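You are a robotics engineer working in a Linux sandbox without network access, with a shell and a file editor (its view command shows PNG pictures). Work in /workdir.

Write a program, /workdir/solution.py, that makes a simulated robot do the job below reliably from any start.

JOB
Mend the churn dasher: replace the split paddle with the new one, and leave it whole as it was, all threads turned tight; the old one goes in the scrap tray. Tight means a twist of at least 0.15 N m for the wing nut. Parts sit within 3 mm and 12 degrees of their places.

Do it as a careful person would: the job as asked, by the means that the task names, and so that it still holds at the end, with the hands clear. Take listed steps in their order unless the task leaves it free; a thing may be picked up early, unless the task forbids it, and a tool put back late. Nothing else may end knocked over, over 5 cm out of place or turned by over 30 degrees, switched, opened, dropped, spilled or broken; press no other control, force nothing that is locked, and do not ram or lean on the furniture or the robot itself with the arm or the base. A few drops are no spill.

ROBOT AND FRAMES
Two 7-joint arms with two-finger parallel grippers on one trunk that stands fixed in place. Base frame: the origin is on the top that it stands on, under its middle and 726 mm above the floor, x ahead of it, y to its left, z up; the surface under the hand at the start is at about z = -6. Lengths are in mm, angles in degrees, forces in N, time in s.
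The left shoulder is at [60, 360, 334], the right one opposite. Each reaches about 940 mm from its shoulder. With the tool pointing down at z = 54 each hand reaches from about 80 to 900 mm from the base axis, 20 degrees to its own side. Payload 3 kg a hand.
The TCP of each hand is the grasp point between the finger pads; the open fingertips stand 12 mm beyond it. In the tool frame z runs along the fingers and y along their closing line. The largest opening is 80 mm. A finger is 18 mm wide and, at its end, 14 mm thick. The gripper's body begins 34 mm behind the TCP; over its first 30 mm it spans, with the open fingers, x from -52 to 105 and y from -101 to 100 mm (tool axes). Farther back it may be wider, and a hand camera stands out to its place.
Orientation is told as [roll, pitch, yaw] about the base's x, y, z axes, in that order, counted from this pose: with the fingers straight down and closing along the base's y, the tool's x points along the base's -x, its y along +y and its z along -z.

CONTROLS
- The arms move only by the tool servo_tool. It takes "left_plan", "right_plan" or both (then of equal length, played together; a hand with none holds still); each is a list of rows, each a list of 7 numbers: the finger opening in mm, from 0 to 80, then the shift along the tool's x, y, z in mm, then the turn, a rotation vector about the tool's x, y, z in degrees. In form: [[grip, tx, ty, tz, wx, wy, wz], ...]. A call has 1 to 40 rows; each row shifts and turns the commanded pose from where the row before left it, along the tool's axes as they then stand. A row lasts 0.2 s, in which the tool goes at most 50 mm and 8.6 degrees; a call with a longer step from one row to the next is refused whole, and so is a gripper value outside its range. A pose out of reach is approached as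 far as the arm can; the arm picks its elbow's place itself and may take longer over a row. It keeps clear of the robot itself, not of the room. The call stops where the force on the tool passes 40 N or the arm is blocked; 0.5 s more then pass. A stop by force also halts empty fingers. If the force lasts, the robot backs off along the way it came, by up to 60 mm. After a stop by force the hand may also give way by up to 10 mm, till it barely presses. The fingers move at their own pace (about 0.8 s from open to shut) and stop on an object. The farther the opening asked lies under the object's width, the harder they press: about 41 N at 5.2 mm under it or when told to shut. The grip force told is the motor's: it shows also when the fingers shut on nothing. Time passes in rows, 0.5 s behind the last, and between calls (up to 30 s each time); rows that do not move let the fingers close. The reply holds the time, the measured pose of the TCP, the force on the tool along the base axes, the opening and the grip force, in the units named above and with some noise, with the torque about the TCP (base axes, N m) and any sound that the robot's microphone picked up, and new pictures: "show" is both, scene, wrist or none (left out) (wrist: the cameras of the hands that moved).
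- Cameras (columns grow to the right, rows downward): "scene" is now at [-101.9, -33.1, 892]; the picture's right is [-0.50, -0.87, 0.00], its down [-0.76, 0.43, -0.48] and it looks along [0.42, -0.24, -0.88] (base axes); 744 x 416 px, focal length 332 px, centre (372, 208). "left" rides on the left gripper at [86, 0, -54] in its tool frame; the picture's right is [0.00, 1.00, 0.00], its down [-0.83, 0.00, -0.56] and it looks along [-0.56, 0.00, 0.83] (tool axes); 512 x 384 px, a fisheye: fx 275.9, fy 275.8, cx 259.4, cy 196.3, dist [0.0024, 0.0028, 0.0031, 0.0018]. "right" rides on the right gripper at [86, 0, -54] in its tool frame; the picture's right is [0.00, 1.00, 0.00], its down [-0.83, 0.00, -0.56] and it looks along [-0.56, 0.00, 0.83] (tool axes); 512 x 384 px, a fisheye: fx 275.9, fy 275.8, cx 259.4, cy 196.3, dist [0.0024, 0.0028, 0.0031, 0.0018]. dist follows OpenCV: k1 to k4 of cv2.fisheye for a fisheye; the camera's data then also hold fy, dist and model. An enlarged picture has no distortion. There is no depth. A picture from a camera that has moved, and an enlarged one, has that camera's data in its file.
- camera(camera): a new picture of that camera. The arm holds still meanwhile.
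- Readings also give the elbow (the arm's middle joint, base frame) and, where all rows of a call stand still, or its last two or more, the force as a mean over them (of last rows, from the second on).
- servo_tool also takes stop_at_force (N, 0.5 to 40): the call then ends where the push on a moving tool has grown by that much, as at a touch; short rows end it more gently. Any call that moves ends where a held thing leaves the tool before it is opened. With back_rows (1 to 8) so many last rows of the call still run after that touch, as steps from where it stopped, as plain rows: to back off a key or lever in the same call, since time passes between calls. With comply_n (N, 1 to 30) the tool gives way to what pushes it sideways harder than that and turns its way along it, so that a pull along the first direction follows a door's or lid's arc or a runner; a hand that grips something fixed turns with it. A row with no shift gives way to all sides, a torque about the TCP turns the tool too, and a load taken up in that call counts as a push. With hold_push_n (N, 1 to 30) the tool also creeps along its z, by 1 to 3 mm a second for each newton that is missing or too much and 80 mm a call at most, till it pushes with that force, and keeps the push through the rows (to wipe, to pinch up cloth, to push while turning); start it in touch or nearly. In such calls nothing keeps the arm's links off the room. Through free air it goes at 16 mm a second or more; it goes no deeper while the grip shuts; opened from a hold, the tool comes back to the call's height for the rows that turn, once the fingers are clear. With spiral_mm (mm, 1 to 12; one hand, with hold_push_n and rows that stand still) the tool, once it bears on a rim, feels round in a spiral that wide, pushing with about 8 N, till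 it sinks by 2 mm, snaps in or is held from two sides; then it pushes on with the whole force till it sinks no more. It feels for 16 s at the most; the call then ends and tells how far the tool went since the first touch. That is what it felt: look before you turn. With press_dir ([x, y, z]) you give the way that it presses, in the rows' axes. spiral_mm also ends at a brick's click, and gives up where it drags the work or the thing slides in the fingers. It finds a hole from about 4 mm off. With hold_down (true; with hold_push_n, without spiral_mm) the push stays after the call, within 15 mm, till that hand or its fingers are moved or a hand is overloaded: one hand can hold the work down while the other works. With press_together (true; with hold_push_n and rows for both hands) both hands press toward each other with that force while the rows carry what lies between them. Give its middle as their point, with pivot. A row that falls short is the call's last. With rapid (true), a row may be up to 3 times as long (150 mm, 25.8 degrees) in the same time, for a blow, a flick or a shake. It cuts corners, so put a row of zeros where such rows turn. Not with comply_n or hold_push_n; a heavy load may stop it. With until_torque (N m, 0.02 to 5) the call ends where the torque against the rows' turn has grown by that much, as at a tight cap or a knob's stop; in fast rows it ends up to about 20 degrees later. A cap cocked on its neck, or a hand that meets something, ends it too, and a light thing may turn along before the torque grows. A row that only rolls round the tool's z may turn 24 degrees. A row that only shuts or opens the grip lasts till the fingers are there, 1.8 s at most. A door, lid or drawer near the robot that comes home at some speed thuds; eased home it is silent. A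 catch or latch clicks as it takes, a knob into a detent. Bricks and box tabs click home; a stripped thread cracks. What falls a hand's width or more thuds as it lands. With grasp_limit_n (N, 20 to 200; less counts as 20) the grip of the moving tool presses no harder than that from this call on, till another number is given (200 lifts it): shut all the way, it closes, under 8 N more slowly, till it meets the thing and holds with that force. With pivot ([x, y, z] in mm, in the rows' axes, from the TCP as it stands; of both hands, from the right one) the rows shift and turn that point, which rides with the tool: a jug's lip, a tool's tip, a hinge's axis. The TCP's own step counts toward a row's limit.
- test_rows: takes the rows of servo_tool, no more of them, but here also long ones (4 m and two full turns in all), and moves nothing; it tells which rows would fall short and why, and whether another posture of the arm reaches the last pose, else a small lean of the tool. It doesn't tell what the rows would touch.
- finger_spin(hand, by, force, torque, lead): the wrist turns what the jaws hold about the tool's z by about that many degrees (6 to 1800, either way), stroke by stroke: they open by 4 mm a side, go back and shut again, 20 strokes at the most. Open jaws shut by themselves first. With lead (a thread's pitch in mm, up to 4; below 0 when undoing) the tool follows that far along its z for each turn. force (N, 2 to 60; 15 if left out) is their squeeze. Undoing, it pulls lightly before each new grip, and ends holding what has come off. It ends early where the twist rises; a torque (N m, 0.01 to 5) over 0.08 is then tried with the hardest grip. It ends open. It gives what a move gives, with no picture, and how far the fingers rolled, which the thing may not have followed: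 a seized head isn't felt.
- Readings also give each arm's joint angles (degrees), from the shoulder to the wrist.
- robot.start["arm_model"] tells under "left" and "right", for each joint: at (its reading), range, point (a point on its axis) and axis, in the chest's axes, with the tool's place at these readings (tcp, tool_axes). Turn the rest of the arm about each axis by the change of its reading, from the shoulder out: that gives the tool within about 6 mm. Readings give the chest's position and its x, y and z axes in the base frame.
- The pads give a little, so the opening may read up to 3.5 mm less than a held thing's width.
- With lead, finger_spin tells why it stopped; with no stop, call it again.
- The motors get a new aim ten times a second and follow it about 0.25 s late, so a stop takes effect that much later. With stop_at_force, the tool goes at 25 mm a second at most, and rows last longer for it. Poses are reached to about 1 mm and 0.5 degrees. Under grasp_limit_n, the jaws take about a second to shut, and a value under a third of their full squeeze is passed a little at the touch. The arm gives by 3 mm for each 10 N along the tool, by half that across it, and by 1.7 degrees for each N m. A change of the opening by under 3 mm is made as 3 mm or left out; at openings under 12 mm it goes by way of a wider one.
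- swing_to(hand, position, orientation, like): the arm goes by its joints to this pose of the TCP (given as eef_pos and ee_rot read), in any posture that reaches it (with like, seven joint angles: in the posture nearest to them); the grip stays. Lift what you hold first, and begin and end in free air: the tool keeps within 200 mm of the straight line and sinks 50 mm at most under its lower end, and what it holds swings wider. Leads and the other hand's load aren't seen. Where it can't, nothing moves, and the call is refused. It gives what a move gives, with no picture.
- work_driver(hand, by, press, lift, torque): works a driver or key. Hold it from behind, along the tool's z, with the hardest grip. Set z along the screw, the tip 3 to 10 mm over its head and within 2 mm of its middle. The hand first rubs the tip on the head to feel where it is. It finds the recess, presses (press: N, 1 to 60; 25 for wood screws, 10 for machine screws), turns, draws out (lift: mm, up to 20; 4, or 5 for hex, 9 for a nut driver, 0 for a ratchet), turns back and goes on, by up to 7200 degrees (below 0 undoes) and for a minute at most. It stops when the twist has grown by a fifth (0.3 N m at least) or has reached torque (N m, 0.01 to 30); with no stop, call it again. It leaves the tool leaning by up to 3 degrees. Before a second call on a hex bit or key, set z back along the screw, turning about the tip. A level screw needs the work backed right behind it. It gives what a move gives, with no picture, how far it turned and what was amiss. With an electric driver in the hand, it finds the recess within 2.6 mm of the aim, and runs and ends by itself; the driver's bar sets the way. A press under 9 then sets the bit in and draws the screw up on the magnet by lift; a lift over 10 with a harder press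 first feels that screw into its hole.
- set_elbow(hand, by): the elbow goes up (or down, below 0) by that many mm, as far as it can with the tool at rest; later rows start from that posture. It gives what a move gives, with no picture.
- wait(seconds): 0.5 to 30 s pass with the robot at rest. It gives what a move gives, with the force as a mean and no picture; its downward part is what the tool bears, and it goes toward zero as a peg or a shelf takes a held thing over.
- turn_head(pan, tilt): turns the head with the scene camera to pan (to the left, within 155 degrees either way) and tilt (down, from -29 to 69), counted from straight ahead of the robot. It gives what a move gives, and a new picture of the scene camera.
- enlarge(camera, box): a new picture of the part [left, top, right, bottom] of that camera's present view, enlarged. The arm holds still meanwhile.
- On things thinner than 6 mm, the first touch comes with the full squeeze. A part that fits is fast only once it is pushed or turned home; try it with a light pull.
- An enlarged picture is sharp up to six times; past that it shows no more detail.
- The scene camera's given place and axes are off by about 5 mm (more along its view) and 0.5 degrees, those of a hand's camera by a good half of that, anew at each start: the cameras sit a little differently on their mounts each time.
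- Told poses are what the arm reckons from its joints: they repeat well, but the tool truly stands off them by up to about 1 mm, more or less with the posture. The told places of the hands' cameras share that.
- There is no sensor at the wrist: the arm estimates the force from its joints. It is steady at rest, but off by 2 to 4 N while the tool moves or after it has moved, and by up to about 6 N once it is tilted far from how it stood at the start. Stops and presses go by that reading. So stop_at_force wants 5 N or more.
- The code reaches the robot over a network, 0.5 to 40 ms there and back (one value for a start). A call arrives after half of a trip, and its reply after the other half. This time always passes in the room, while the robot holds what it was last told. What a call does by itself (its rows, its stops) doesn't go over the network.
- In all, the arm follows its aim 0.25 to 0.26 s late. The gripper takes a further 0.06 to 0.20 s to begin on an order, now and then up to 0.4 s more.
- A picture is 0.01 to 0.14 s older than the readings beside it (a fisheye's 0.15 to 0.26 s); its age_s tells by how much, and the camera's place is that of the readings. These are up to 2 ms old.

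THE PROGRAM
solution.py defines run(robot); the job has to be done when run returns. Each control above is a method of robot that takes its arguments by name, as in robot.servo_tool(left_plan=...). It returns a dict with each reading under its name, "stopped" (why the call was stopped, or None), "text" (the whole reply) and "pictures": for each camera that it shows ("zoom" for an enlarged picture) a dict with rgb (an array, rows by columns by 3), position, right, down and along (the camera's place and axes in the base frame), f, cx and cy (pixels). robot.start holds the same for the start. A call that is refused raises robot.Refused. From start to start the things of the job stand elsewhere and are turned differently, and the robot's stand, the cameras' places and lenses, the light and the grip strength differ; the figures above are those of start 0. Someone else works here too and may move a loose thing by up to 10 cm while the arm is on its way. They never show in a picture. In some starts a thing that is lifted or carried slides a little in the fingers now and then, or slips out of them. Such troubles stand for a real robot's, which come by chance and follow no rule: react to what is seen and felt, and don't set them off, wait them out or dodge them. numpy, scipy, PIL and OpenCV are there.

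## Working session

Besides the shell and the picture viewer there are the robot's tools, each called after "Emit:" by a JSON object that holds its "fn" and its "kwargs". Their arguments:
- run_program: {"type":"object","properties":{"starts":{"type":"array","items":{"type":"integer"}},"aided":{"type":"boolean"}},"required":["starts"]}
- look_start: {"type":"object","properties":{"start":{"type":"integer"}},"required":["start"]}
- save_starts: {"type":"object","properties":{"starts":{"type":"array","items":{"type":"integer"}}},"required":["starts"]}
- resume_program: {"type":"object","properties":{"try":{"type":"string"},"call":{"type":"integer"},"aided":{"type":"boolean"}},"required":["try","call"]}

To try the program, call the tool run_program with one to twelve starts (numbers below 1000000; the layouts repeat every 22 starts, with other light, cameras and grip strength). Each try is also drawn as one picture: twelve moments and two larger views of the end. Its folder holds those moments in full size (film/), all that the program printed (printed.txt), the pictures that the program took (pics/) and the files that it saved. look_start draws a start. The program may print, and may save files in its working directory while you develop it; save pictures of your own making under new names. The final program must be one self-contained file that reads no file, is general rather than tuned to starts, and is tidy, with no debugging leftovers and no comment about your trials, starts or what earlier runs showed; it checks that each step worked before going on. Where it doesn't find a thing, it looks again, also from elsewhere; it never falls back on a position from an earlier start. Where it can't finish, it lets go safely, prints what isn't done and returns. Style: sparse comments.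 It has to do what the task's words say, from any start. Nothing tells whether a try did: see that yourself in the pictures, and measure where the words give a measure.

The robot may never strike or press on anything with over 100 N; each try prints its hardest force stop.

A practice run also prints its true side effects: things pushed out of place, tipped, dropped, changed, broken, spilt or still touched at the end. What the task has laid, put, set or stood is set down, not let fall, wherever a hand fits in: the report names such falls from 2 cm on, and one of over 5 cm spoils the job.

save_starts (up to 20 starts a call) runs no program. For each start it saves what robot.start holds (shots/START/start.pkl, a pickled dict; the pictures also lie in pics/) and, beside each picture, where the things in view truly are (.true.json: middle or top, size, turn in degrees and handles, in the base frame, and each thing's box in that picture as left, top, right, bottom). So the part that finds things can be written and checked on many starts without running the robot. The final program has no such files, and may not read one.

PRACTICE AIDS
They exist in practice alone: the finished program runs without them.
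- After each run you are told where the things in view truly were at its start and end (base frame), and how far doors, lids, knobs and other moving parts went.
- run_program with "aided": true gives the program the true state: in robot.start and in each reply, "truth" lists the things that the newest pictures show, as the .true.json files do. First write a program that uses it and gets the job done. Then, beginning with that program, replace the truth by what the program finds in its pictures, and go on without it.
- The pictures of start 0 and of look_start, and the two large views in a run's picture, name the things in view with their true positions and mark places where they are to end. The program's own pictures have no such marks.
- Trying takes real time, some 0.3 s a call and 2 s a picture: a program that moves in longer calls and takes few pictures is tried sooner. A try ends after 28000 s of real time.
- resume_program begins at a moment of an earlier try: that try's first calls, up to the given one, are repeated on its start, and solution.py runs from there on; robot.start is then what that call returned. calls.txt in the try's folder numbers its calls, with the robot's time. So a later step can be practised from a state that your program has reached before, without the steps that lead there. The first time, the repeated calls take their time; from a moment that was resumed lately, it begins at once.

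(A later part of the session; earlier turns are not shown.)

```bash
cd /workdir; awk '$1+0>=325 && $1+0<=440' runs/057_start140/log.txt | grep -v "truth\|near/far\|hover" | cut -c1-170; cat dev/why.py
```

```text
 347.4 #205 swing left [ 17.31 -22.75  11.7  119.    19.35  81.7   11.75] 0.79 1.57 [ 18.1 -22.7  11.1 119.   18.9  81.6  12.1]
 351.7 #206 swing left [  3.71 -60.     0.    90.     0.   110.     0.  ] 103.51 348.26 [-99.8 -49.2 -12.2  81.7  60.1 147.3 -58.6]
 354.5 #207 swing right [ 28.55  26.71  39.14  58.46 -32.38  98.8  -86.65] 2.54 4.55 [ 30.1  26.1  36.6  58.8 -31.3  98.3 -87.2]
 354.5 #208 REFUSED swing_to it found no way there; nothing moved
 354.5 #208 SETBACK the right arm has no room to go on from here
 354.5 #208 plan split paddle 31.12 right [38. -0. 42.] -1.0 [ 208.77 -149.92    0.66]
 386.2 #209 swing left [-65.3  -52.8   -8.13  84.47  40.07 134.87 -39.07] 0.9 3.31 [-66.2 -52.8  -8.3  84.6  40.7 135.2 -39.8]
 388.1 #210 swing left [-30.79 -56.4   -4.07  87.23  20.03 122.43 -19.53] 1.39 5.71 [-29.4 -56.6  -4.   87.5  19.5 122.2 -18.5]
 389.7 #211 swing left [  3.71 -60.     0.    90.     0.   110.     0.  ] 0.2 1.12 [  3.6 -60.    0.1  90.   -0.2 110.   -0.1]
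 392.2 #212 swing right [  13.87   10.27   22.02   50.5   -34.07   86.79 -104.64] 4.48 4.27 [  10.7   10.9   26.5   49.9  -35.3   87.5 -104.4]
 393.9 #213 swing right [ -22.47    5.86   -5.8    42.87  -52.8    86.42 -128.98] 0.53 2.32 [ -22.4    5.5   -6.1   43.4  -52.4   86.2 -129. ]
 396.4 #214 swing right [ -58.81    1.45  -33.63   35.24  -71.52   86.05 -153.32] 7.07 9.21 [ -54.5    2.9  -40.7   33.5  -68.4   85.7 -154.4]
 398.2 #215 swing right [ -95.15   -2.95  -61.45   27.6   -90.25   85.68 -177.66] 13.85 18.08 [ -81.3   -4.9  -67.1   27.5  -98.2   87.5 -178. ]
 400.2 #216 swing right [-131.48   -7.36  -89.28   19.97 -108.98   85.31 -202.  ] 3.18 4.17 [-128.3   -7.5  -91.8   19.2 -109.7   85.2 -202.6]
 401.2 #217 swing right [-137.47  -13.32  -95.27   19.37 -113.28   89.2  -202.  ] 3.23 4.33 [-134.4  -13.4  -98.5   18.  -112.9   88.8 -202.6]
 402.7 #218 swing right [-141.38  -40.92  -98.94   43.15  -89.32   88.35 -187.5 ] 1.35 5.78 [-142.4  -40.3  -99.4   44.5  -88.5   87.8 -187. ]
 404.9 #219 swing right [-145.29  -68.53 -102.61   66.93  -65.37   87.51 -173.  ] 0.97 3.4 [-145.2  -67.8 -103.5   67.1  -64.4   86.9 -173.4]
 406.9 #222 shaft 0.69 [242.48 413.49  -2.83] -88.47 2
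 406.9 #222 tip 0.87 [ 0.   -0.01  0.  ]
 409.0 #225 shaft 0.55 [242.39 413.52  -2.83] -88.48 2
 409.0 #225 tip 0.64 [ 0.07  0.09 -0.04]
 417.7 #229 gripped 7.0 [-0.38 -0.22  0.07]
 423.5 #231 REFUSED swing_to it found no way there; nothing moved
 439.3 #233 swing right [-151.    -35.21  -68.76   19.    -24.46   89.55 -139.2 ] 17.14 24.35 [-147.3  -37.4  -54.8   17.5  -41.6   91.3 -137.6]
 439.3 #234 REFUSED swing_to it found no way there; nothing moved
 439.3 #234 SETBACK the right arm has no room to go on from here
 439.3 #234 plan split paddle 9.77 right [38. -0. 42.] -1.0 [ 212.88 -167.44    0.66]
 439.3 #235 REFUSED swing_to it found no way there; nothing moved
 439.3 #235 SETBACK the right arm has no room to go on from here
 439.3 #235 plan split paddle 10.08 right [38. -0. 42.] -1.0 [ 208.77 -149.92    0.66]
from util import *
src(globals())
def why(run,n,name):
    m=state(run,n,globals()); b=m.bench; part=[t for t in b.things if name in t.name][0]
    print('==',run,part.name,part.pose[:3,3].round(),part.pose[2,:3].round(2),round(heading(part.pose[:3,2])),'table',round(b.table,1))
    P=Planner(b,part)
    for k,(g,f) in enumerate(product(part.grasps,part.flips)):
        poses=b.way_in(part,part.pose@f,g.take)
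        if poses[-1][2,2]>-0.45 or abs(poses[-1][2,1])>0.4: continue
        out=[]
        for arm in b.arms:
            sp=P.spaces[arm]
            balls=np.array(LINK_BALLS[-1]+finger_balls(g.opening),float)
            gaps=sp.gaps(np.array([apply(T,balls[:,:3]) for T in poses]),balls[:,3]).min(0); nb=len(LINK_BALLS[-1])
            q=arm.kin.postures(poses[-1])
            out.append('body %.1f fingers %.1f ik %d room %s ok %d'%(gaps[:nb].min(),gaps[nb:].min(),len(q),len(q) and sp.room(q).max().round(),len(sp.postures(poses,g.opening)[0])))
        print(g.T[:3,3].round(),round(np.degrees(np.arccos(-g.T[2,2]))),' | '.join(out))
    return m,b,part,P
if __name__=='__main__':
    a=sys.argv[1:]
    for i in range(0,len(a),3): why(*a[i:i+3])
```

```bash
cd /workdir && wc -l src/*.py && cat src/00_head.py src/10_kin.py src/15_solid.py
```

```text
   82 src/00_head.py
  115 src/10_kin.py
   26 src/15_solid.py
   46 src/20_cam.py
  130 src/25_fit.py
   85 src/30_shapes.py
  111 src/35_spot.py
   93 src/40_things.py
  146 src/50_arm.py
  149 src/60_room.py
  268 src/70_bench.py
  119 src/80_plan.py
  409 src/90_job.py
 1779 total
"""Mend the churn dasher: strip the shaft, scrap the split paddle, rebuild with the new one."""
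import warnings
from collections import namedtuple
from contextlib import contextmanager, suppress
from itertools import cycle, product

import cv2
import numpy as np
from scipy import ndimage
from scipy.spatial.transform import Rotation

X, Y, Z = np.eye(3)
DOWN = np.diag([-1.0, 1.0, -1.0])
REST = (24, -15, 0, 50, 0, 110, 0)  # joint angles that lift an arm out of the head camera's way
TIP = 182.5  # height of the shaft's tip over the table
PITCH = 1.0
GRIP = 30
TIGHT = 0.15
DRAG = 4  # degrees that the nut takes the upper paddle along as it comes tight
GOOD_FIT = 0.4
PANS = (0, 60, -60, 140, -140)


class Trouble(Exception):
    """The job cannot be finished."""


class Setback(Exception):
    """A step went wrong and can be tried again after a fresh look."""

    def __init__(self, reason, dropped=None):
        super().__init__(reason)
        self.dropped = dropped


def turn(axis, degrees):
    return Rotation.from_rotvec(np.radians(degrees) * np.asarray(axis, float)).as_matrix()


def frame(p=(0, 0, 0), R=np.eye(3)):
    T = np.eye(4)
    T[:3, :3], T[:3, 3] = R, p
    return T


def inverse(T):
    return frame(-T[:3, :3].T @ T[:3, 3], T[:3, :3].T)


def apply(T, points):
    return np.asarray(points, float) @ T[:3, :3].T + T[:3, 3]


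def shifted(T, by):
    return frame(T[:3, 3] + by, T[:3, :3])


def rotvec(R):
    return Rotation.from_matrix(R).as_rotvec(degrees=True)


def heading(v):
    return np.degrees(np.arctan2(v[1], v[0]))


def wrap(angle, period=360):
    return (angle + period / 2) % period - period / 2


def unit(v):
    return v / np.maximum(np.linalg.norm(v, axis=-1, keepdims=True), 1e-9)


def norm(v):
    return np.linalg.norm(v, axis=-1)


def aim(yaw, lean):
    """Tool axes with the camera toward the heading yaw, and the fingers leaning that way."""
    return turn(Z, yaw + 180) @ turn(Y, lean) @ DOWN


# Balls that cover each link of the right arm, the tool last: x, y, z, radius. The left arm is its mirror image.
LINK_BALLS = [
    [(0, -75, 0, 58), (0, -25, 0, 62), (0, -35, -65, 60), (0, 0, -130, 62), (0, 0, -180, 62)],
    [(0, 0, 25, 62), (0, 0, 75, 58), (0, -68, 43, 60), (0, -130, 0, 62), (0, -180, 0, 60)],
    [(0, 0, -100, 60), (25, 10, -55, 62), (82, 60, 0, 55), (82, 20, 0, 56)],
    [(0, 0, 20, 56), (0, 0, 60, 55), (-50, 45, 15, 62), (-82, 95, 0, 60)],
    [(0, 0, -235, 60), (0, 25, -190, 56), (0, 58, -192, 32), (0, 68, -145, 40), (0, 86, -100, 36), (0, 90, -55, 42),
     (0, 78, 0, 56), (0, 45, 0, 55)],
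    [(0, 0, 5, 52), (45, 5, 0, 55), (88, 35, 0, 52), (88, -15, 0, 52)],
    [(0, 0, -135, 50), (0, -65, -125, 30), (0, -92, -108, 14)]
    + [(0, y, -76, r) for y, r in ((-78, 26), (-42, 29), (0, 34), (42, 29), (78, 26))]
    + [(0, y, -51, 21) for y in range(-84, 85, 24)]
    + [(-34, 0, -63, 23), (92, 0, -63, 20), (68, 0, -76, 12), (46, 0, -86, 12)],
]
LINKS = [(0, 0, 0), (0, 0, -90), (0, 316, 90), (82.5, 0, 90), (-82.5, 384, -90), (0, 0, 90), (88, 0, 90)]
SPARE = np.array([13, 10, 14, 13, 11, 8, 7])  # nearer to a joint's limit than this, a swing may end in another posture


def angle_about(axis, a, b):
    return np.degrees(np.arctan2((np.cross(a, b) * axis).sum(-1), (a * b).sum(-1)))


class Kinematics:
    """Forward and closed-form inverse kinematics of one arm, in the joint angles that it reports."""

    def __init__(self, start, hand):
        model = start["arm_model"][hand]
        self.low, self.high = np.array(model["range"]).T
        self.shoulder = np.add(start["chest position"], model["point"][0])
        side = np.sign(model["axis"][0][2])
        self.sign = np.array([side, 1, side, -1, side, -1, side])
        self.offset = np.array([0, 0, 0, 0, 0, 180, 0])
        self.covers = [np.multiply(balls, (1, 1, side, 1) if link % 2 else (1, side, 1, 1))
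                       for link, balls in enumerate(LINK_BALLS)]

    def frames(self, q):
        angles = np.radians(np.atleast_2d(q) * self.sign + self.offset)
        T, out = frame(self.shoulder), []
        for (a, d, twist), angle in zip(LINKS, angles.T):
            c, s = np.cos(angle), np.sin(angle)
            ct, st = np.cos(np.radians(twist)), np.sin(np.radians(twist))
            step = np.zeros((len(angle), 4, 4))
            step[:, :3, 0] = np.c_[c, s * ct, s * st]
            step[:, :3, 1] = np.c_[-s, c * ct, c * st]
            step[:, :3, 2] = 0, -st, ct
            step[:, :, 3] = a, -d * st, d * ct, 1
            T = T @ step
            out.append(T)
        out[-1] = T @ frame((0, 0, 207), np.diag([-1, -1, 1]))
        return out

    def postures(self, T, step=4.0):
        """All joint sets that give the tool pose T, with the last joint sampled."""
        grid = np.meshgrid(np.arange(self.low[6], self.high[6], step), (1, -1), (1, -1))
        q7, wrist_flip, shoulder_flip = (g.reshape(-1, 1) for g in grid)
        a7 = np.radians(q7 * self.sign[6])
        z7 = T[:3, 2]
        x6 = -np.cos(a7) * T[:3, 0] + np.sin(a7) * T[:3, 1]
        z6 = np.cross(z7, x6)
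        reach = T[:3, 3] - 207 * z7 - 88 * x6 - self.shoulder
        span = norm(reach)[:, None]
        u = reach / span
        upper, fore = np.hypot(316, 82.5), np.hypot(384, 82.5)
        with np.errstate(invalid="ignore", divide="ignore"):
            at_wrist = np.arccos((span**2 + fore**2 - upper**2) / (2 * span * fore)) + np.arctan2(82.5, 384)
            at_shoulder = np.arccos((span**2 + upper**2 - fore**2) / (2 * span * upper)) + np.arctan2(82.5, 316)
            flat = u - z6 * (u * z6).sum(1, keepdims=True)
            swing = wrist_flip * np.arccos(np.cos(at_wrist) / norm(flat)[:, None])
        z5 = np.cos(swing) * unit(flat) + np.sin(swing) * np.cross(z6, unit(flat))
        out = unit(u * np.cos(at_wrist) - z5)
        z3 = u * np.cos(at_shoulder) + out * np.sin(at_shoulder)
        z4 = np.cross(u, out)
        z2 = shoulder_flip * unit(np.cross(Z, z3))
        angles = np.c_[angle_about(Z, Y, z2), angle_about(z2, Z, z3), angle_about(z3, z2, -z4),
                       angle_about(z4, z3, z5), angle_about(z5, z4, z6), angle_about(z6, -z5, z7), np.degrees(a7)]
        middle = (self.low + self.high) / 2
        q = middle + wrap((angles - self.offset) * self.sign - middle)
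        return q[self.slack(q) > 5]

    def slack(self, q):
        return np.minimum(q - self.low, self.high - q).min(-1)

    def easy(self, q):
        return ((q > self.low + SPARE) & (q < self.high - SPARE)).all(-1)

    def follow(self, q, T):
        """Moves each posture in q to the nearby pose T by the least joint motion; also tells the miss."""
        q = np.array(q, float, ndmin=2)
        for _ in range(8):
            F = np.stack(self.frames(q), 1)
            tool = F[:, -1]
            twist = Rotation.from_matrix(T[:3, :3] @ tool[:, :3, :3].transpose(0, 2, 1)).as_rotvec()
            error = np.c_[(T[:3, 3] - tool[:, :3, 3]) / 300, twist]
            if np.abs(error).max() < 2e-3:
                break
            axes = F[:, :, :3, 2] * self.sign[:, None]
            J = np.concatenate([np.cross(axes, tool[:, None, :3, 3] - F[:, :, :3, 3]) / 300, axes], 2)
            for _ in range(2):
                step = (J @ np.linalg.solve(J.transpose(0, 2, 1) @ J + 1e-3 * np.eye(6), error[..., None]))[..., 0]
                J[np.where(step > 0, q >= self.high, q <= self.low)] = 0
            step /= np.maximum(1, np.abs(step).max(1, keepdims=True) / 0.4)
            q = np.clip(q + np.degrees(step), self.low, self.high)
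        return q, 300 * np.abs(error).max(1)

    def balls(self, q, extra=()):
        """Centres (postures x balls x 3), radii and link numbers; extra balls ride on the tool."""
        centres, radii, links = [], [], []
        for link, (F, balls) in enumerate(zip(self.frames(q), self.covers)):
            balls = np.array([*balls, *extra]) if link == 6 else balls
            centres.append(balls[:, :3] @ F[:, :3, :3].transpose(0, 2, 1) + F[:, None, :3, 3])
            radii.append(balls[:, 3])
            links += [link] * len(balls)
        return np.concatenate(centres, 1), np.concatenate(radii), np.array(links)


def block(x, y, z, T=np.eye(4), rounding=0.0):
    """A box given by its three ranges in the frame T; rounding rounds its upright edges."""
    ranges = np.array([x, y, z], float)
    return T @ frame(ranges.mean(1)), np.ptp(ranges, axis=1) / 2, rounding


def drum(radius, z, T=np.eye(4)):
    return block((-radius, radius), (-radius, radius), z, T, radius)


def placed(T, solids):
    return [(T @ own, half, rounding) for own, half, rounding in solids]


def distance(points, solids):
    """Signed distance from each point to the nearest solid."""
    flat = np.asarray(points, np.float32).reshape(-1, 3).T
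    least = np.full(flat.shape[1], 1e4, np.float32)
    for T, half, rounding in solids:
        back = inverse(T).astype(np.float32)
        x, y, z = np.abs(back[:3, :3] @ flat + back[:3, 3:]) - np.float32(half - (rounding, rounding, 0))[:, None]
        side = np.hypot(np.maximum(x, 0), np.maximum(y, 0)) + np.minimum(np.maximum(x, y), 0) - np.float32(rounding)
        least = np.minimum(least, np.hypot(np.maximum(side, 0), np.maximum(z, 0)) + np.minimum(np.maximum(side, z), 0))
    return least.reshape(np.shape(points)[:-1])
```

```bash
cd /workdir && cat src/70_bench.py
```

```text
class Bench:
    """What is known of the table and the things on it, and the looks that keep it up to date."""

    def __init__(self, robot):
        self.robot, self.head = robot, Camera(robot, "scene")
        self.arms = [Arm(robot, "left"), Arm(robot, "right")]
        self.stand, self.tray = Thing("dasher", stand_shape()), Thing("scrap tray", tray_shape())
        self.old = paddle("split paddle", Overview.dark, frame(80 * Z))
        self.new = paddle("new paddle", Overview.wood, frame(80 * Z))
        self.nut = wing_nut(frame(173.5 * Z))
        self.upper = paddle("upper paddle", Overview.wood, frame(129.6 * Z, turn(Z, 90)))
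        self.upper.sweeps = [DRAG]
        above = [ring("spacer", Overview.white, 6.1, 14, frame(115.7 * Z)), self.upper,
                 ring("brass collar", Overview.brass, 3.3, 8, frame(165.5 * Z)), self.nut]
        self.stack, self.whole = [self.old, *above], [self.new, *above]
        self.things = [self.stand, self.tray, self.old, *self.whole]
        self.table, self.leaflets, self.walls, self.spots = 0.0, [], [], np.zeros((0, 3))

    def solids(self, *but):
        boards = [solid for T in self.leaflets for solid in placed(T, LEAFLET)]
        return boards + [solid for thing in self.things if thing not in but for solid in thing.solids()]

    def space(self, arm, *but, resting=True):
        other = self.arms[arm is self.arms[0]]
        centres, radii, _ = other.kin.balls(other.rest if resting else other.q, finger_balls(other.width))
        feet = [apply(part.pose, part.shape.points)[:, 2].min() for part in but if part and part.pose is not None]
        top = block((-3000, 3000), (-3000, 3000), (-900, max(min([self.table, *feet]), self.table - 4)))
        return Space(arm, [*self.solids(*but), *self.walls, top], (centres[0], radii))

    def overview(self, view, *but, near=(150, 0)):
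        balls = [arm.kin.balls(arm.q) for arm in self.arms]
        solids = ROBOT_SOLIDS + self.solids(*but)
        for arm in self.arms:
            solids += arm.blockers()
        return Overview(view, self.table, solids, (np.vstack([b[0][0] for b in balls]), np.r_[balls[0][1], balls[1][1]]),
                        near)

    def face(self, pan):
        self.head.lens = View(self.robot.turn_head(pan=float(pan), tilt=69)["pictures"]["scene"])
        return self.head.lens

    def tip(self):
        return apply(self.stand.pose, TIP * Z)

    def on_shaft(self, pose):
        return norm(pose[:2, 3] - self.stand.pose[:2, 3]) < 6

    def over_tray(self, point):
        return self.tray.pose is not None and (abs(apply(inverse(self.tray.pose), point)[:2]) < (76, 51)).all()

    def scrapped(self):
        return self.old.pose is not None and self.over_tray(self.old.centre())

    def way_in(self, part, pose, grip):
        """Tool poses from free air down to the grip. At the shaft it starts to one side, to see the tip."""
        T = pose @ grip
        if not self.on_shaft(pose):
            return [shifted(T, rise * Z) for rise in (70, 30, 0)]
        rise = self.tip()[2] + 16 - pose[2, 3]
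        aside = (20 * T[:3, 1] - 20 * np.cross(Z, T[:3, 1]) + 6 * Z) * (part is not self.nut)
        return [shifted(T, rise * Z + aside)] + [shifted(T, share * rise * Z) for share in (1, 0.5, 0)]

    def dasher(self):
        shape = Shape().join(self.stand.shape)
        for part in self.stack:
            shape.join(part.shape, part.seat if part.pose is None else inverse(self.stand.pose) @ part.pose)
        return shape

    def put_dasher(self, T):
        for part in self.stack:
            part.pose = T @ (part.seat if part.pose is None else inverse(self.stand.pose) @ part.pose)
        self.stand.pose, self.table = T, T[2, 3]

    def survey(self):
        """Finds the dasher, the tray, the obstacles and the bare table with the head camera."""
        views, trays, boards = {}, [], []
        for pan in (90, -90, 0, 150, -150):
            views[pan] = self.face(pan)
            seen = self.overview(views[pan])
            trays.append(seen.tray())
            boards.append(seen.leaflet())
            if 0 in views and min(max(score for _, score in found) for found in (trays, boards)) > 0.65:
                break
        T, score = max(trays, key=lambda found: found[1])
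        self.tray.pose = T if score > 0.45 else None
        for T, score in sorted(boards, key=lambda found: -found[1]):
            if score > 0.5 and all(norm(T[:3, 3] - other[:3, 3]) > 350 for other in self.leaflets):
                self.leaflets.append(T)
        log("survey", *[s for _, s in trays + boards])
        votes = [self.overview(view).wall_votes() for view in views.values()]
        self.walls = wall_solids(*map(np.concatenate, zip(*votes)))
        if not any(self.spot_dasher(self.overview(self.face(pan))) for pan in PANS):
            raise Trouble("the dasher is nowhere to be seen")
        any(self.spot(self.new, self.head, self.face(pan), self.stand.pose[:3, 3]) for pan in PANS)
        self.find_spots(self.overview(views[0]))
        if self.new.pose is not None:
            self.keep_clear(self.new.centre(), 150, 1.5)
        self.choose_rests()

    def spot_dasher(self, seen):
        """Looks closely at each patch of light wood until one is the dasher's upper paddle."""
        for pixel in seen.specks(seen.wood(), 100)[:8]:
            T = frame(seen.view.on_level(pixel, self.table + 158) - 158 * Z)
            close = self.head.zoom(apply(T, [0 * Z, TIP * Z]), 85)
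            for _ in range(2):
                starts = [T @ frame(R=turn(Z, yaw)) for yaw in range(0, 180, 30)]
                T, score = best_fit(close, self.dasher(), starts, freedom([25 * X, 25 * Y], [18 * Z]), ROBOT_SOLIDS)
            log("dasher", T[:3, 3], score)
            if score > 0.5:
                marks = [lattice(side * np.arange(95, 135, 5), (-9, 0, 9), 35) for side in (1, -1)]
                colours = seen.view.sample(seen.view.pixels(apply(T, marks)))
                crank_side = np.argmax((colours[..., 0] - colours[..., 1]).max(1))
                self.put_dasher(T @ frame(R=turn(Z, 180 * crank_side)))
                return True
        return False

    def spot(self, thing, camera, view, near):
        """Searches a whole picture for a loose thing, and takes its pose from a closer look."""
        if thing is self.tray:
            T, score = self.overview(view, thing, near=near[:2]).tray()
            log("spot tray", score, T is not None and T[:3, 3])
            thing.pose = T if score > 0.6 else None
            return score > 0.6
        seen, thing.pose, best = self.overview(view, self.tray, thing, near=near[:2]), None, thing.good_fit
        blockers = ROBOT_SOLIDS + self.solids() + [solid for arm in self.arms for solid in arm.blockers()]
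        for pixel in seen.specks(thing.tint(seen), thing.size)[:5]:
            point = view.on_level(pixel, self.table + 0.5 * thing.height) * (1, 1, 0) + self.table * Z
            point[2] += 4 * self.over_tray(point)
            close = camera.zoom([point + thing.middle], thing.size / 2 + 30)
            starts = [thing.resting(point, turn(Z, yaw) @ R) for R in (np.eye(3), *thing.fallen)
                      for yaw in range(0, 360 if thing is self.nut else 180, 30)]
            reach = 5 + thing.size / 5
            T, score = best_fit(close, thing.shape, starts, freedom([reach * X, reach * Y], [18 * Z]), blockers)
            score *= min(1, 1.3 * len(thing.shape.seen(close, T, blockers)[0]) / (len(thing.shape.seen(close, T)[0]) + 1))
            log("spot", thing.name, camera.name, T[:3, 3], T[2, :3], score)
            if score > best:
                thing.pose, best = T, score
            if best > 0.6:
                break
        return thing.pose is not None

    def find_spots(self, seen):
        """Lists bare places to put parts down, priced by how far they lie outside what surely is table."""
        corners = [(0, 0)] + [apply(T, half * (x, y, 0))[:2] for T, half, _ in self.solids()
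                              if T[2, 3] < 30 and norm(T[:3, 3] - self.stand.pose[:3, 3]) < 750
                              for x in (1, -1) for y in (1, -1)]
        hull = cv2.convexHull(np.float32(corners))
        grid = np.dstack(np.meshgrid(np.arange(-300, 800, 3.0), np.arange(-800, 800, 3.0), self.table))
        pixels = seen.view.pixels(grid)
        bare = seen.view.sample(pixels, np.float32(seen.bare())) * seen.view.inside(pixels)
        clean = ndimage.uniform_filter(bare, 27) > 0.985
        spots = [(x, y, -cv2.pointPolygonTest(hull, (x, y), True)) for x, y, _ in grid[::9, ::9][clean[::9, ::9]]]
        self.spots = np.reshape([(x, y, max(out, 0) / 40) for x, y, out in spots if out < 110], (-1, 3))

    def parking(self, part, R=np.eye(3)):
        """Poses in which the part could stand on the table, each with its price."""
        points = self.spots * (1, 1, 0) + (self.table + 15) * Z
        loose = distance(points, self.solids(part, self.stand, *self.stack))
        fixed = distance(points, [*ROBOT_SOLIDS, *self.stand.solids(), *self.walls])
        drawbacks = [self.spots[:, 2], (100 - loose) / 35, (90 - fixed) / 30, (120 - points[:, 0]) / 30]
        prices = norm(points - self.stand.pose[:3, 3]) / 250 + np.maximum(drawbacks, 0).sum(0)
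        return [(prices[i], part.resting(points[i] - 15 * Z, self.stand.pose[:3, :3] @ turn(Z, yaw) @ R))
                for i in np.argsort(prices) if min(loose[i], fixed[i]) > part.size / 2 + 25 for yaw in range(0, 360, 45)]

    def keep_clear(self, point, radius, price=3):
        self.spots[norm(self.spots[:, :2] - point[:2]) < radius, 2] += price

    def shun(self, arm):
        """Steers later plans away from the posture and the place at which the arm has had a setback."""
        arm.shunned.append(arm.goal)
        self.keep_clear(arm.kin.frames(arm.goal)[-1][0, :3, 3], 50)

    def in_tray(self, part):
        """Poses in which the part could stand or lie in the tray, each with its price."""
        return [(abs(x) / 20 + abs(skew) / 35, self.tray.pose @ part.resting(np.array([x, 0, 4]), turn(Z, end + skew) @ R))
                for R in (np.eye(3), turn(X, 90), turn(X, -90)) for x in (0, 18, -18)
                for end in (0, 180) for skew in (0, 35, -35)]

    def choose_rests(self, shrug=0):
        """Has each arm rest with its shoulder turned out of the way of the dasher, and by shrug further."""
        for arm in self.arms:
            toward = (self.stand.pose[:3, 3] - arm.kin.shoulder)[:2]
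            facing = arm.kin.sign[0] * heading(toward)
            postures = np.array([REST] + [(facing, -back, 0, back + 30, 0, 110, 0) for back in (60, 35, 15)], float)
            postures[1:, 0] += shrug * (norm(toward) < 250)
            centres, radii, links = arm.kin.balls(postures)
            gaps = (norm(centres[..., :2] - self.stand.pose[:2, 3]) - radii)[:, links <= 1].min(1)
            worth = np.minimum(gaps, 135) - np.arange(4) - 999 * (self.space(arm).room(postures, 6) < 10)
            arm.rest = postures[worth.argmax()]

    def locate(self, arm):
        """Takes the dasher's place and heading from a hand camera that sees all of it."""
        T = self.stand.pose
        for reach in (20, 6):
            view = arm.zoom(apply(T, [70 * Z, TIP * Z]), 65)
            T, score = fit(view, self.dasher(), T, reach * freedom([X, Y, Z], [Z / 2]), arm.blockers())
            log("locate", score, T[:3, 3], heading(T[:3, 0]))
        if score > 0.5:
            self.put_dasher(T)
        return score > 0.5

    def sight_shaft(self, arm):
        """Trims the dasher's place to where this arm, as it stands, sees the tip. Returns the picture."""
        view = arm.zoom([self.tip()], 32)
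        ray = unit(view.eye - self.tip())
        slides = [X, Y, Z] if ray[2] < 0.9 else [X, Y]
        T, score = fit(view, self.dasher(), self.stand.pose, 3 * freedom(slides, [Z]), arm.blockers())
        log("shaft", score, T[:3, 3], heading(T[:3, 0]), len(slides))
        T = frame((T if score > 0.3 else self.stand.pose)[:3, 3], self.stand.pose[:3, :3])
        across = unit(np.cross(ray, view.T[:3, :2].T))
        closer, score = fit(view, tip_shape(), T, freedom(1.5 * across), arm.blockers() + self.solids(self.stand))
        log("tip", score, closer[:3, 3] - T[:3, 3])
        self.put_dasher(closer if score > GOOD_FIT else T)
        return view

    def sight(self, arm, thing, reach):
        """Corrects a thing's pose from a close look by this arm's camera; false if it is not there."""
        view = arm.zoom(apply(thing.pose, thing.shape.points), reach + 6)
        turns = [] if thing.round and abs(thing.pose[2, 2]) > 0.9 else [min(reach, 12) * Z]
        for tilts in ([], [12 * X, 12 * Y]):
            ways = freedom([reach * X, reach * Y, min(reach, 5) * Z], turns + tilts)
            T, score = fit(view, thing.shape, thing.pose, ways, arm.blockers() + self.solids(thing))
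            if score > 0.6 or thing.pose[2, 2] > 0.9 or thing.round:
                break
        log("sight", thing.name, score, T[:3, 3] - thing.pose[:3, 3], wrap(heading(T[:3, 0]) - heading(thing.pose[:3, 0])))
        thing.lose(thing.pose)
        if score > thing.good_fit:
            thing.pose = T
        return thing.pose is not None

    def inspect(self, arm):
        """Measures how the part lies in the fingers."""
        axes, part, expected = arm.T[:3, :3].T, arm.load, arm.T @ arm.held
        view = arm.zoom(apply(expected, part.shape.points), 14)
        ways = freedom(axes * [[8], [1.5], [8]], [15 * axes[1]] + [35 * expected[:3, 2]] * (part is self.nut))
        near, far = (fit(view, part.shape, expected, share * ways, placed(arm.T, hand_solids(arm.width)))
                     for share in (0.25, 1))
        T, score = far if far[1] > near[1] + 0.12 else near
        log("near/far", near[1], far[1])
        log("held", part.name, score, (inverse(expected) @ T)[:3, 3], rotvec((inverse(expected) @ T)[:3, :3]))
        if score >= GOOD_FIT:
            arm.held = inverse(arm.T) @ T
        return score >= GOOD_FIT

    def sight_nut(self, arm):
        """Measures how the wing nut stands on the thread; false if it is not there."""
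        view = self.sight_shaft(arm)
        starts = [self.stand.pose @ shifted(self.nut.seat, 3 * Z) @ spin for spin in self.nut.turns[:6]]
        T, score = best_fit(view, self.nut.shape, starts, freedom([0.3 * X, 0.3 * Y, 5 * Z], [18 * Z]), arm.blockers())
        log("nut", score, T[:3, 3] - self.stand.pose[:3, 3], heading(T[:3, 0]))
        self.nut.lose(T)
        if score >= GOOD_FIT:
            self.nut.pose = T
        return score >= GOOD_FIT

    def rise(self, part):
        """How far a part on the shaft stands above its seat."""
        return (part.pose - self.stand.pose @ part.seat)[2, 3]

    def realign(self, shift):
        """Passes a correction of the dasher's place on to the other things that the head camera found."""
        for thing in (self.tray, self.new):
            if thing.pose is not None:
                thing.pose = shifted(thing.pose, shift)
        self.leaflets = [shifted(T, shift) for T in self.leaflets]
        self.spots += shift * (1, 1, 0)
```

```bash
cd /workdir && cat src/90_job.py
```

```text
class Mender:
    """Works through the job, choosing each step from the state of the bench."""

    def __init__(self, robot):
        self.bench = Bench(robot)
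        self.arm, self.fumbles, self.shrugs = self.bench.arms[0], 0, cycle([0])
        self.tight = self.checked = False

    def left_to_do(self):
        bench = self.bench
        jobs = ["put the split paddle in the scrap tray"] * (not bench.scrapped())
        jobs += [f"fit the {part.name}" for part in bench.whole if part not in bench.stack]
        return jobs + ["tighten the wing nut"] * (not self.tight) + ["check the dasher"] * (not self.checked)

    def work(self):
        self.prepare()
        setbacks = 0
        while self.left_to_do():
            try:
                self.step()
            except Setback as setback:
                print(f"Trying again: {setback}.")
                log("SETBACK", setback)
                if setback.dropped:
                    self.look_on_shaft(setback.dropped)
                self.bench.shun(self.arm)
                self.fumbles, setbacks = self.fumbles + 1, setbacks + 1
                if self.fumbles % 3 == 0:
                    self.bench.choose_rests(next(self.shrugs))
                if setbacks > 25:
                    raise Trouble(setback) from None

    def prepare(self):
        bench = self.bench
        for arm in bench.arms:
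            for q in ((arm.q + arm.rest) / 2, arm.rest):
                arm.swing(q, bench.space(arm, resting=False))
        bench.survey()
        rough = bench.stand.pose[:3, 3]
        for yaws in (range(0, 360, 30), [0], [90], [180], [270]):
            if self.look_at(rough + 140 * Z, 260, yaws) and bench.locate(self.arm):
                break
        else:
            raise Trouble("the hand cameras do not find the dasher")
        bench.realign(bench.stand.pose[:3, 3] - rough)
        costs = {}
        for shrug in range(-30, 31, 5):
            bench.choose_rests(shrug)
            costs[shrug] = Planner(bench, bench.nut).at_nut().cost + abs(shrug) / 30
        self.shrugs = cycle(sorted(costs, key=costs.get)[:3])
        bench.choose_rests(next(self.shrugs))

    def step(self):
        bench, held = self.bench, self.arm.load
        lost = [thing for thing in bench.things if thing.pose is None and thing is not held]
        stripped = bench.stack == bench.whole[:len(bench.stack)]
        if lost:
            self.find(lost[0])
        elif held is bench.old or not (held or bench.scrapped() or bench.stack[1:] and not stripped):
            self.scrap()
        elif not stripped or held and (held is not bench.whole[len(bench.stack)] or self.fumbles > 1):
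            self.set_aside(held or bench.stack[-1])
        elif bench.stack != bench.whole:
            self.put_on(bench.whole[len(bench.stack)])
        elif not self.tight:
            self.work_nut(-1, self.do_up)
        else:
            self.check()

    def swing(self, arm, goal):
        """Takes the arm to the posture; the way is planned anew whenever the arm has strayed from it."""
        space = self.bench.space(arm, resting=False)
        extra = finger_balls(arm.width) + (load_balls(arm.load, arm.held) if arm.load else [])
        for _ in range(6):
            stops = Route(space, arm.q, goal, extra).postures()
            for q in stops:
                arm.swing(q, space)
                log("swing", arm.name, q, np.abs(arm.q - q).max(), arm.stray(q), arm.q)
                if q is stops[-1]:
                    return
                if arm.stray(q) > 20:
                    break
        raise Setback(f"the {arm.name} arm does not keep to its way")

    def rest(self, *but):
        for arm in self.bench.arms:
            if arm not in but and np.abs(arm.q - arm.rest).max() > 12:
                self.swing(arm, arm.rest)

    def travel(self, arm, goal):
        self.rest(arm)
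        self.arm, arm.goal = arm, goal
        if not arm.calibrated and not arm.load:
            arm.calibrate()
        self.swing(arm, goal)

    def look_at(self, point, span, yaws, leans=(-15, 0)):
        plan = Planner(self.bench, None).vantage(point, span, yaws, leans)
        if plan.pick is not None:
            self.travel(plan.arm, plan.pick)
        return plan.pick is not None

    @contextmanager
    def reaching(self, opening):
        """However the work below ends, the hand rises to its present height, opened unless it holds a part."""
        height = self.arm.T[2, 3]
        try:
            yield
        finally:
            self.rise(height, opening)

    def rise(self, height, opening):
        arm = self.arm
        if not arm.load and arm.opening != opening:
            arm.grip(opening)
        top = shifted(arm.T, max(height - arm.T[2, 3], 0) * Z)
        try:
            if all(arm.feel(top, force=12) for _ in range(3)):
                if arm.load:
                    arm.lose("is stuck")
                raise Trouble(f"the {arm.name} hand is caught")
        except Setback as setback:
            if setback.dropped:
                self.rise(height, opening)
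            raise

    def look_on_shaft(self, part):
        """A part that was let go or lost over the shaft counts as fitted if it is seen on its seat."""
        bench = self.bench
        if norm(self.arm.T[:2, 3] - bench.tip()[:2]) < 60:
            part.pose = None if part is bench.nut else bench.stand.pose @ part.seat
            if bench.sight_nut(self.arm) if part is bench.nut else bench.sight(self.arm, part, 3):
                bench.stack.append(part)

    def leads(self, thing):
        """Places to search for a lost thing, the likeliest first."""
        bench, last = self.bench, thing.last * (1, 1, 0)
        if bench.spot(thing, self.arm, self.arm.view(), last):
            yield thing.centre()
        yield last
        for pan in PANS:
            self.rest()
            if bench.spot(thing, bench.head, bench.face(pan), last):
                yield thing.centre()
        for reach, yaw in product((120, 350), range(0, 360, 60)):
            yield last + turn(Z, yaw) @ X * reach

    def find(self, thing):
        """A thing counts as found once two looks from different places agree."""
        for point in self.leads(thing):
            for span in (230, 180):
                thing.pose = None
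                with suppress(Setback):
                    if self.look_at(point, span + thing.size, range(0, 360, 30), (0, 20)):
                        self.bench.spot(thing, self.arm, self.arm.view(), point)
                if thing.pose is None:
                    break
                if norm((thing.centre() - point)[:2]) < 20:
                    return
                point = thing.centre()
        raise Trouble(f"the {thing.name} is nowhere to be seen")

    def fetch(self, part, targets):
        """Gets the part into a hand and carries it to over one of the targets, by way of the table if need be."""
        for _ in range(8):
            if self.arm.load is not part and part.pose is None:
                self.find(part)
            planner = Planner(self.bench, part)
            plan = planner.toward(targets) or planner.make_room()
            log("plan", plan.part.name, plan.cost, plan.arm.name, plan.grasp.T[:3, 3], plan.grasp.T[2, 2], plan.target[:3, 3])
            if self.arm.load is not part:
                self.pick(plan)
            self.travel(plan.arm, plan.place)
            if any(plan.target is target for _, target in targets):
                return plan
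            self.put_down(plan)
        raise Trouble(f"no hand gets a good hold of the {part.name}")

    def way_in(self, part, pose, grip, opening):
        """The tool's way to the part's pose as it has just been measured, once it proves to be free."""
        way = self.bench.way_in(part, pose, grip)[1:]
        self.bench.space(self.arm, part).confirm(way, opening)
        return way

    def pick(self, plan):
        bench, arm, grasp, part = self.bench, plan.arm, plan.grasp, plan.part
        part.pose = plan.source
        self.travel(arm, plan.pick)
        arm.grip(grasp.opening)
        with self.reaching(grasp.opening):
            for reach in (12, 4):
                if part in bench.stack:
                    bench.sight_shaft(arm)
                elif not bench.sight(arm, part, reach):
                    raise Setback(f"the {part.name} is not where it was")
                way = self.way_in(part, part.pose, grasp.take, grasp.opening)
                arm.move(way[0])
            arm.feel(shifted(way[-1], 6 * Z))
            arm.feel(shifted(way[-1], -2.5 * Z * (part.pose[2, 2] < 0.5)), 1.5, 6)
            self.close(way[-1], grasp, part)
            arm.hold(part, grasp)
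            self.fumbles = 0
            if part in bench.stack:
                bench.stack.remove(part)

    def close(self, T, grasp, part):
        arm = self.arm
        if norm(arm.T[:3, 3] - T[:3, 3] + Z) < 3.5:
            arm.grip(0)
        log('gripped', arm.width, arm.T[:3, 3] - T[:3, 3])
        if not (grasp.width - 3.5 if grasp.neat else 3) < arm.width < grasp.width + 2.5:
            raise Setback(f"the fingers missed the {part.name}")

    def unspun(self, target):
        """The target, turned about the upright to how the held part points now."""
        spin = rotvec((self.arm.T @ self.arm.held)[:3, :3] @ target[:3, :3].T)[2]
        return frame(target[:3, 3], turn(Z, spin) @ target[:3, :3])

    def lower(self, T, leeway):
        """Lowers the held part until it bears on something; true if that is within leeway of the tool pose T."""
        arm = self.arm
        for _ in range(3):
            if arm.T[2, 3] > T[2, 3] + leeway + 5 and arm.feel(shifted(T, (leeway + 2) * Z)):
                log("bumped", arm.T[:3, 3] - T[:3, 3], arm.force)
                continue
            touched = arm.feel(shifted(T, -(leeway + 4) * Z), 1.2, 6)
            log("lowered", touched, arm.T[:3, 3] - T[:3, 3], arm.force)
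            if arm.T[2, 3] < T[2, 3] + 1.5:
                return touched
        return arm.T[2, 3] < T[2, 3] + leeway

    def put_down(self, plan):
        bench, arm, part = self.bench, self.arm, self.arm.load
        leeway = 4 if bench.inspect(arm) else 12
        T = self.way_in(part, self.unspun(plan.target), inverse(arm.held), plan.grasp.opening)[-1]
        with self.reaching(plan.grasp.opening):
            arm.move(shifted(T, 55 * Z))
            if not self.lower(T, leeway + 3 * self.fumbles):
                if part is bench.old:
                    bench.tray.lose(bench.tray.pose)
                raise Setback(f"the {part.name} found no footing")
            arm.load, part.pose = None, arm.T @ arm.held
        if abs(part.pose[2, :3]).max() < 0.98:
            part.lose(part.pose)
        else:
            bench.sight(arm, part, 4)

    def set_aside(self, part):
        if part is self.bench.nut and part in self.bench.stack:
            self.work_nut(1, self.undo)
        self.put_down(self.fetch(part, self.bench.parking(part)))

    def scrap(self):
        bench, tray = self.bench, self.bench.tray
        plan, expected = self.fetch(bench.old, bench.in_tray(bench.old)), tray.pose
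        if not bench.sight(self.arm, tray, 25):
            raise Setback("the scrap tray is not where it was")
        self.put_down(plan._replace(target=tray.pose @ inverse(expected) @ plan.target))

    def put_on(self, part):
        bench = self.bench
        plan = self.fetch(part, [(0, bench.stand.pose @ part.seat @ spin) for spin in part.turns])
        arm, seat = self.arm, inverse(bench.stand.pose) @ plan.target
        if part is bench.nut:
            arm.roll(90)
        with self.reaching(plan.grasp.opening):
            bench.sight_shaft(arm)
            if not bench.inspect(arm):
                raise Setback(f"the {part.name} has shifted in the fingers")
            target = bench.stand.pose @ seat if len(part.turns) == 2 else self.unspun(bench.stand.pose @ seat)
            T = self.way_in(part, target, inverse(arm.held), plan.grasp.opening)[-1]
            over = TIP - seat[2, 3]
            arm.move(shifted(T, (over + 10) * Z))
            for height in (5, 3, 2):
                arm.move(shifted(T, (over + height) * Z))
                log("hover", arm.T[:3, 3] - T[:3, 3] - over * Z)
            arm.feel(shifted(T, (over - 7) * Z), 1.0, 6)
            depth = over - (arm.T[2, 3] - T[2, 3])
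            log("entered", depth, arm.T[:3, 3] - T[:3, 3], arm.force)
            if depth < 1.5:
                raise Setback(f"the {part.name} missed the shaft")
            if part is bench.nut:
                self.start_thread()
            elif not self.lower(T, 3):
                raise Setback(f"the {part.name} did not go down to its seat")
            arm.load = None
            if part is bench.upper:
                arm.wind(bench.tip(), DRAG)
        self.look_on_shaft(part)
        if part not in bench.stack:
            raise Setback(f"the {part.name} is not on its seat")

    def comes_off(self):
        """Pulls lightly at the nut in the fingers; if the thread holds it, the pull is taken back."""
        arm, start = self.arm, self.arm.T
        arm.rows([(0, 0, -1.75, 0, 0, 0)] * 2)
        log("pull", arm.T[2, 3] - start[2, 3], arm.force)
        if arm.T[2, 3] - start[2, 3] > 0.8 and not arm.feel(shifted(start, 9 * Z), 1.0, 6):
            return True
        arm.rows([(0, 0, 3, 0, 0, 0)])
        return False

    def start_thread(self):
        arm, nut = self.arm, self.bench.nut
        arm.load = None
        arm.wind(self.bench.tip(), -180, until_torque=0.6)
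        log("wound", arm.force, arm.moment)
        if self.comes_off():
            arm.load = nut
            raise Setback("the wing nut did not catch the thread")

    def work_nut(self, way, stroke):
        """Turns the nut by half turns, up the thread (way 1) or down (-1), until a stroke reports success."""
        bench, nut = self.bench, self.bench.nut
        _, arm, grasp, source, posture, *_ = Planner(bench, nut).at_nut()
        if posture is None:
            raise Trouble("no hand can turn the wing nut")
        self.travel(arm, posture)
        if not bench.sight_nut(arm):
            bench.stack.remove(nut)
            raise Setback("the wing nut is not on the shaft")
        rise = np.clip(bench.rise(nut), 0, 7)
        angle = wrap(heading(nut.pose[:3, 0]) - heading(source[:3, 0]), 180)
        with self.reaching(grasp.opening):
            for _ in range(24):
                T = frame(apply(bench.stand.pose @ nut.seat, rise * Z), turn(Z, angle) @ source[:3, :3]) @ grasp.T
                arm.grip(grasp.opening)
                arm.roll(angle - wrap(heading(arm.T[:3, 0]) - heading(source[:3, 0])))
                for _ in range(3):
                    if norm(arm.T[:3, 3] - T[:3, 3]) > 1:
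                        arm.feel(T)
                log("at nut", rise, arm.T[:3, 3] - T[:3, 3])
                self.close(T, grasp, nut)
                if stroke(90 * way - angle, rise):
                    return
                rise, angle = np.clip(rise + PITCH * (90 * way - angle) / 360, 0, 7), -90 * way
            raise Setback("the wing nut turns without end")

    def undo(self, angle, rise):
        arm, nut = self.arm, self.bench.nut
        if arm.roll(angle, until_torque=2.5):
            raise Setback("the wing nut does not give")
        if rise > 3.5 and self.comes_off():
            arm.hold(nut, nut.grasps[0])
            self.bench.stack.remove(nut)
        return arm.load is nut

    def do_up(self, angle, rise):
        """A stroke that stops is proved by two short pushes: the twist is the torque that goes as the fingers open."""
        arm, end = self.arm, heading(self.arm.T[:3, 0]) + angle
        while arm.roll(angle, 23.0 if rise > 2 else 10.0, until_torque=4 * TIGHT):
            angle = wrap(end - heading(arm.T[:3, 0]) + 90) - 80
            log("stop", arm.moment[2], angle)
            if angle > 2:
                break
            loaded = []
            for _ in range(2):
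                arm.roll(-5)
                loaded.append(arm.moment[2])
            arm.grip(30)
            twist = np.mean(loaded) - arm.twist()
            log("twist", np.mean(loaded), twist)
            self.tight = twist > 2 * TIGHT
            if self.tight:
                break
            arm.grip(0)
        return self.tight

    def check(self):
        """A nut that has bound above its seat is taken off again."""
        bench, nut = self.bench, self.bench.nut
        for yaws in ((), range(0, 180, 30), range(180, 360, 30)):
            self.look_at(bench.tip(), 180, yaws)
            if bench.sight_nut(self.arm) and bench.rise(nut) < 2.5:
                log("final rise", bench.rise(nut))
                self.checked = True
                return
        self.tight, nut.pose = False, bench.stand.pose @ nut.seat
        self.set_aside(nut)
        raise Setback("the wing nut did not go down to its seat")

    def withdraw(self):
        """Sets down whatever is still held, and takes the hands clear."""
        arm = self.arm
        for _ in range(3):
            with suppress(Setback, Trouble):
                if arm.load:
                    self.set_aside(arm.load)
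        with suppress(Setback, Trouble):
            if arm.load:
                with self.reaching(arm.width + 20):
                    arm.feel(shifted(arm.T, (self.bench.table - arm.T[2, 3]) * Z))
                    arm.load = None
        with suppress(Setback, Trouble):
            self.rest()


def run(robot):
    mender = Mender(robot)
    try:
        mender.work()
    except (Trouble, Setback, robot.Refused) as trouble:
        log("TROUBLE", trouble)
        print(f"Stopped: {trouble}. Not done: {', '.join(mender.left_to_do())}.")
    else:
        print("The dasher is mended and the split paddle is in the scrap tray.")
    mender.withdraw()
```

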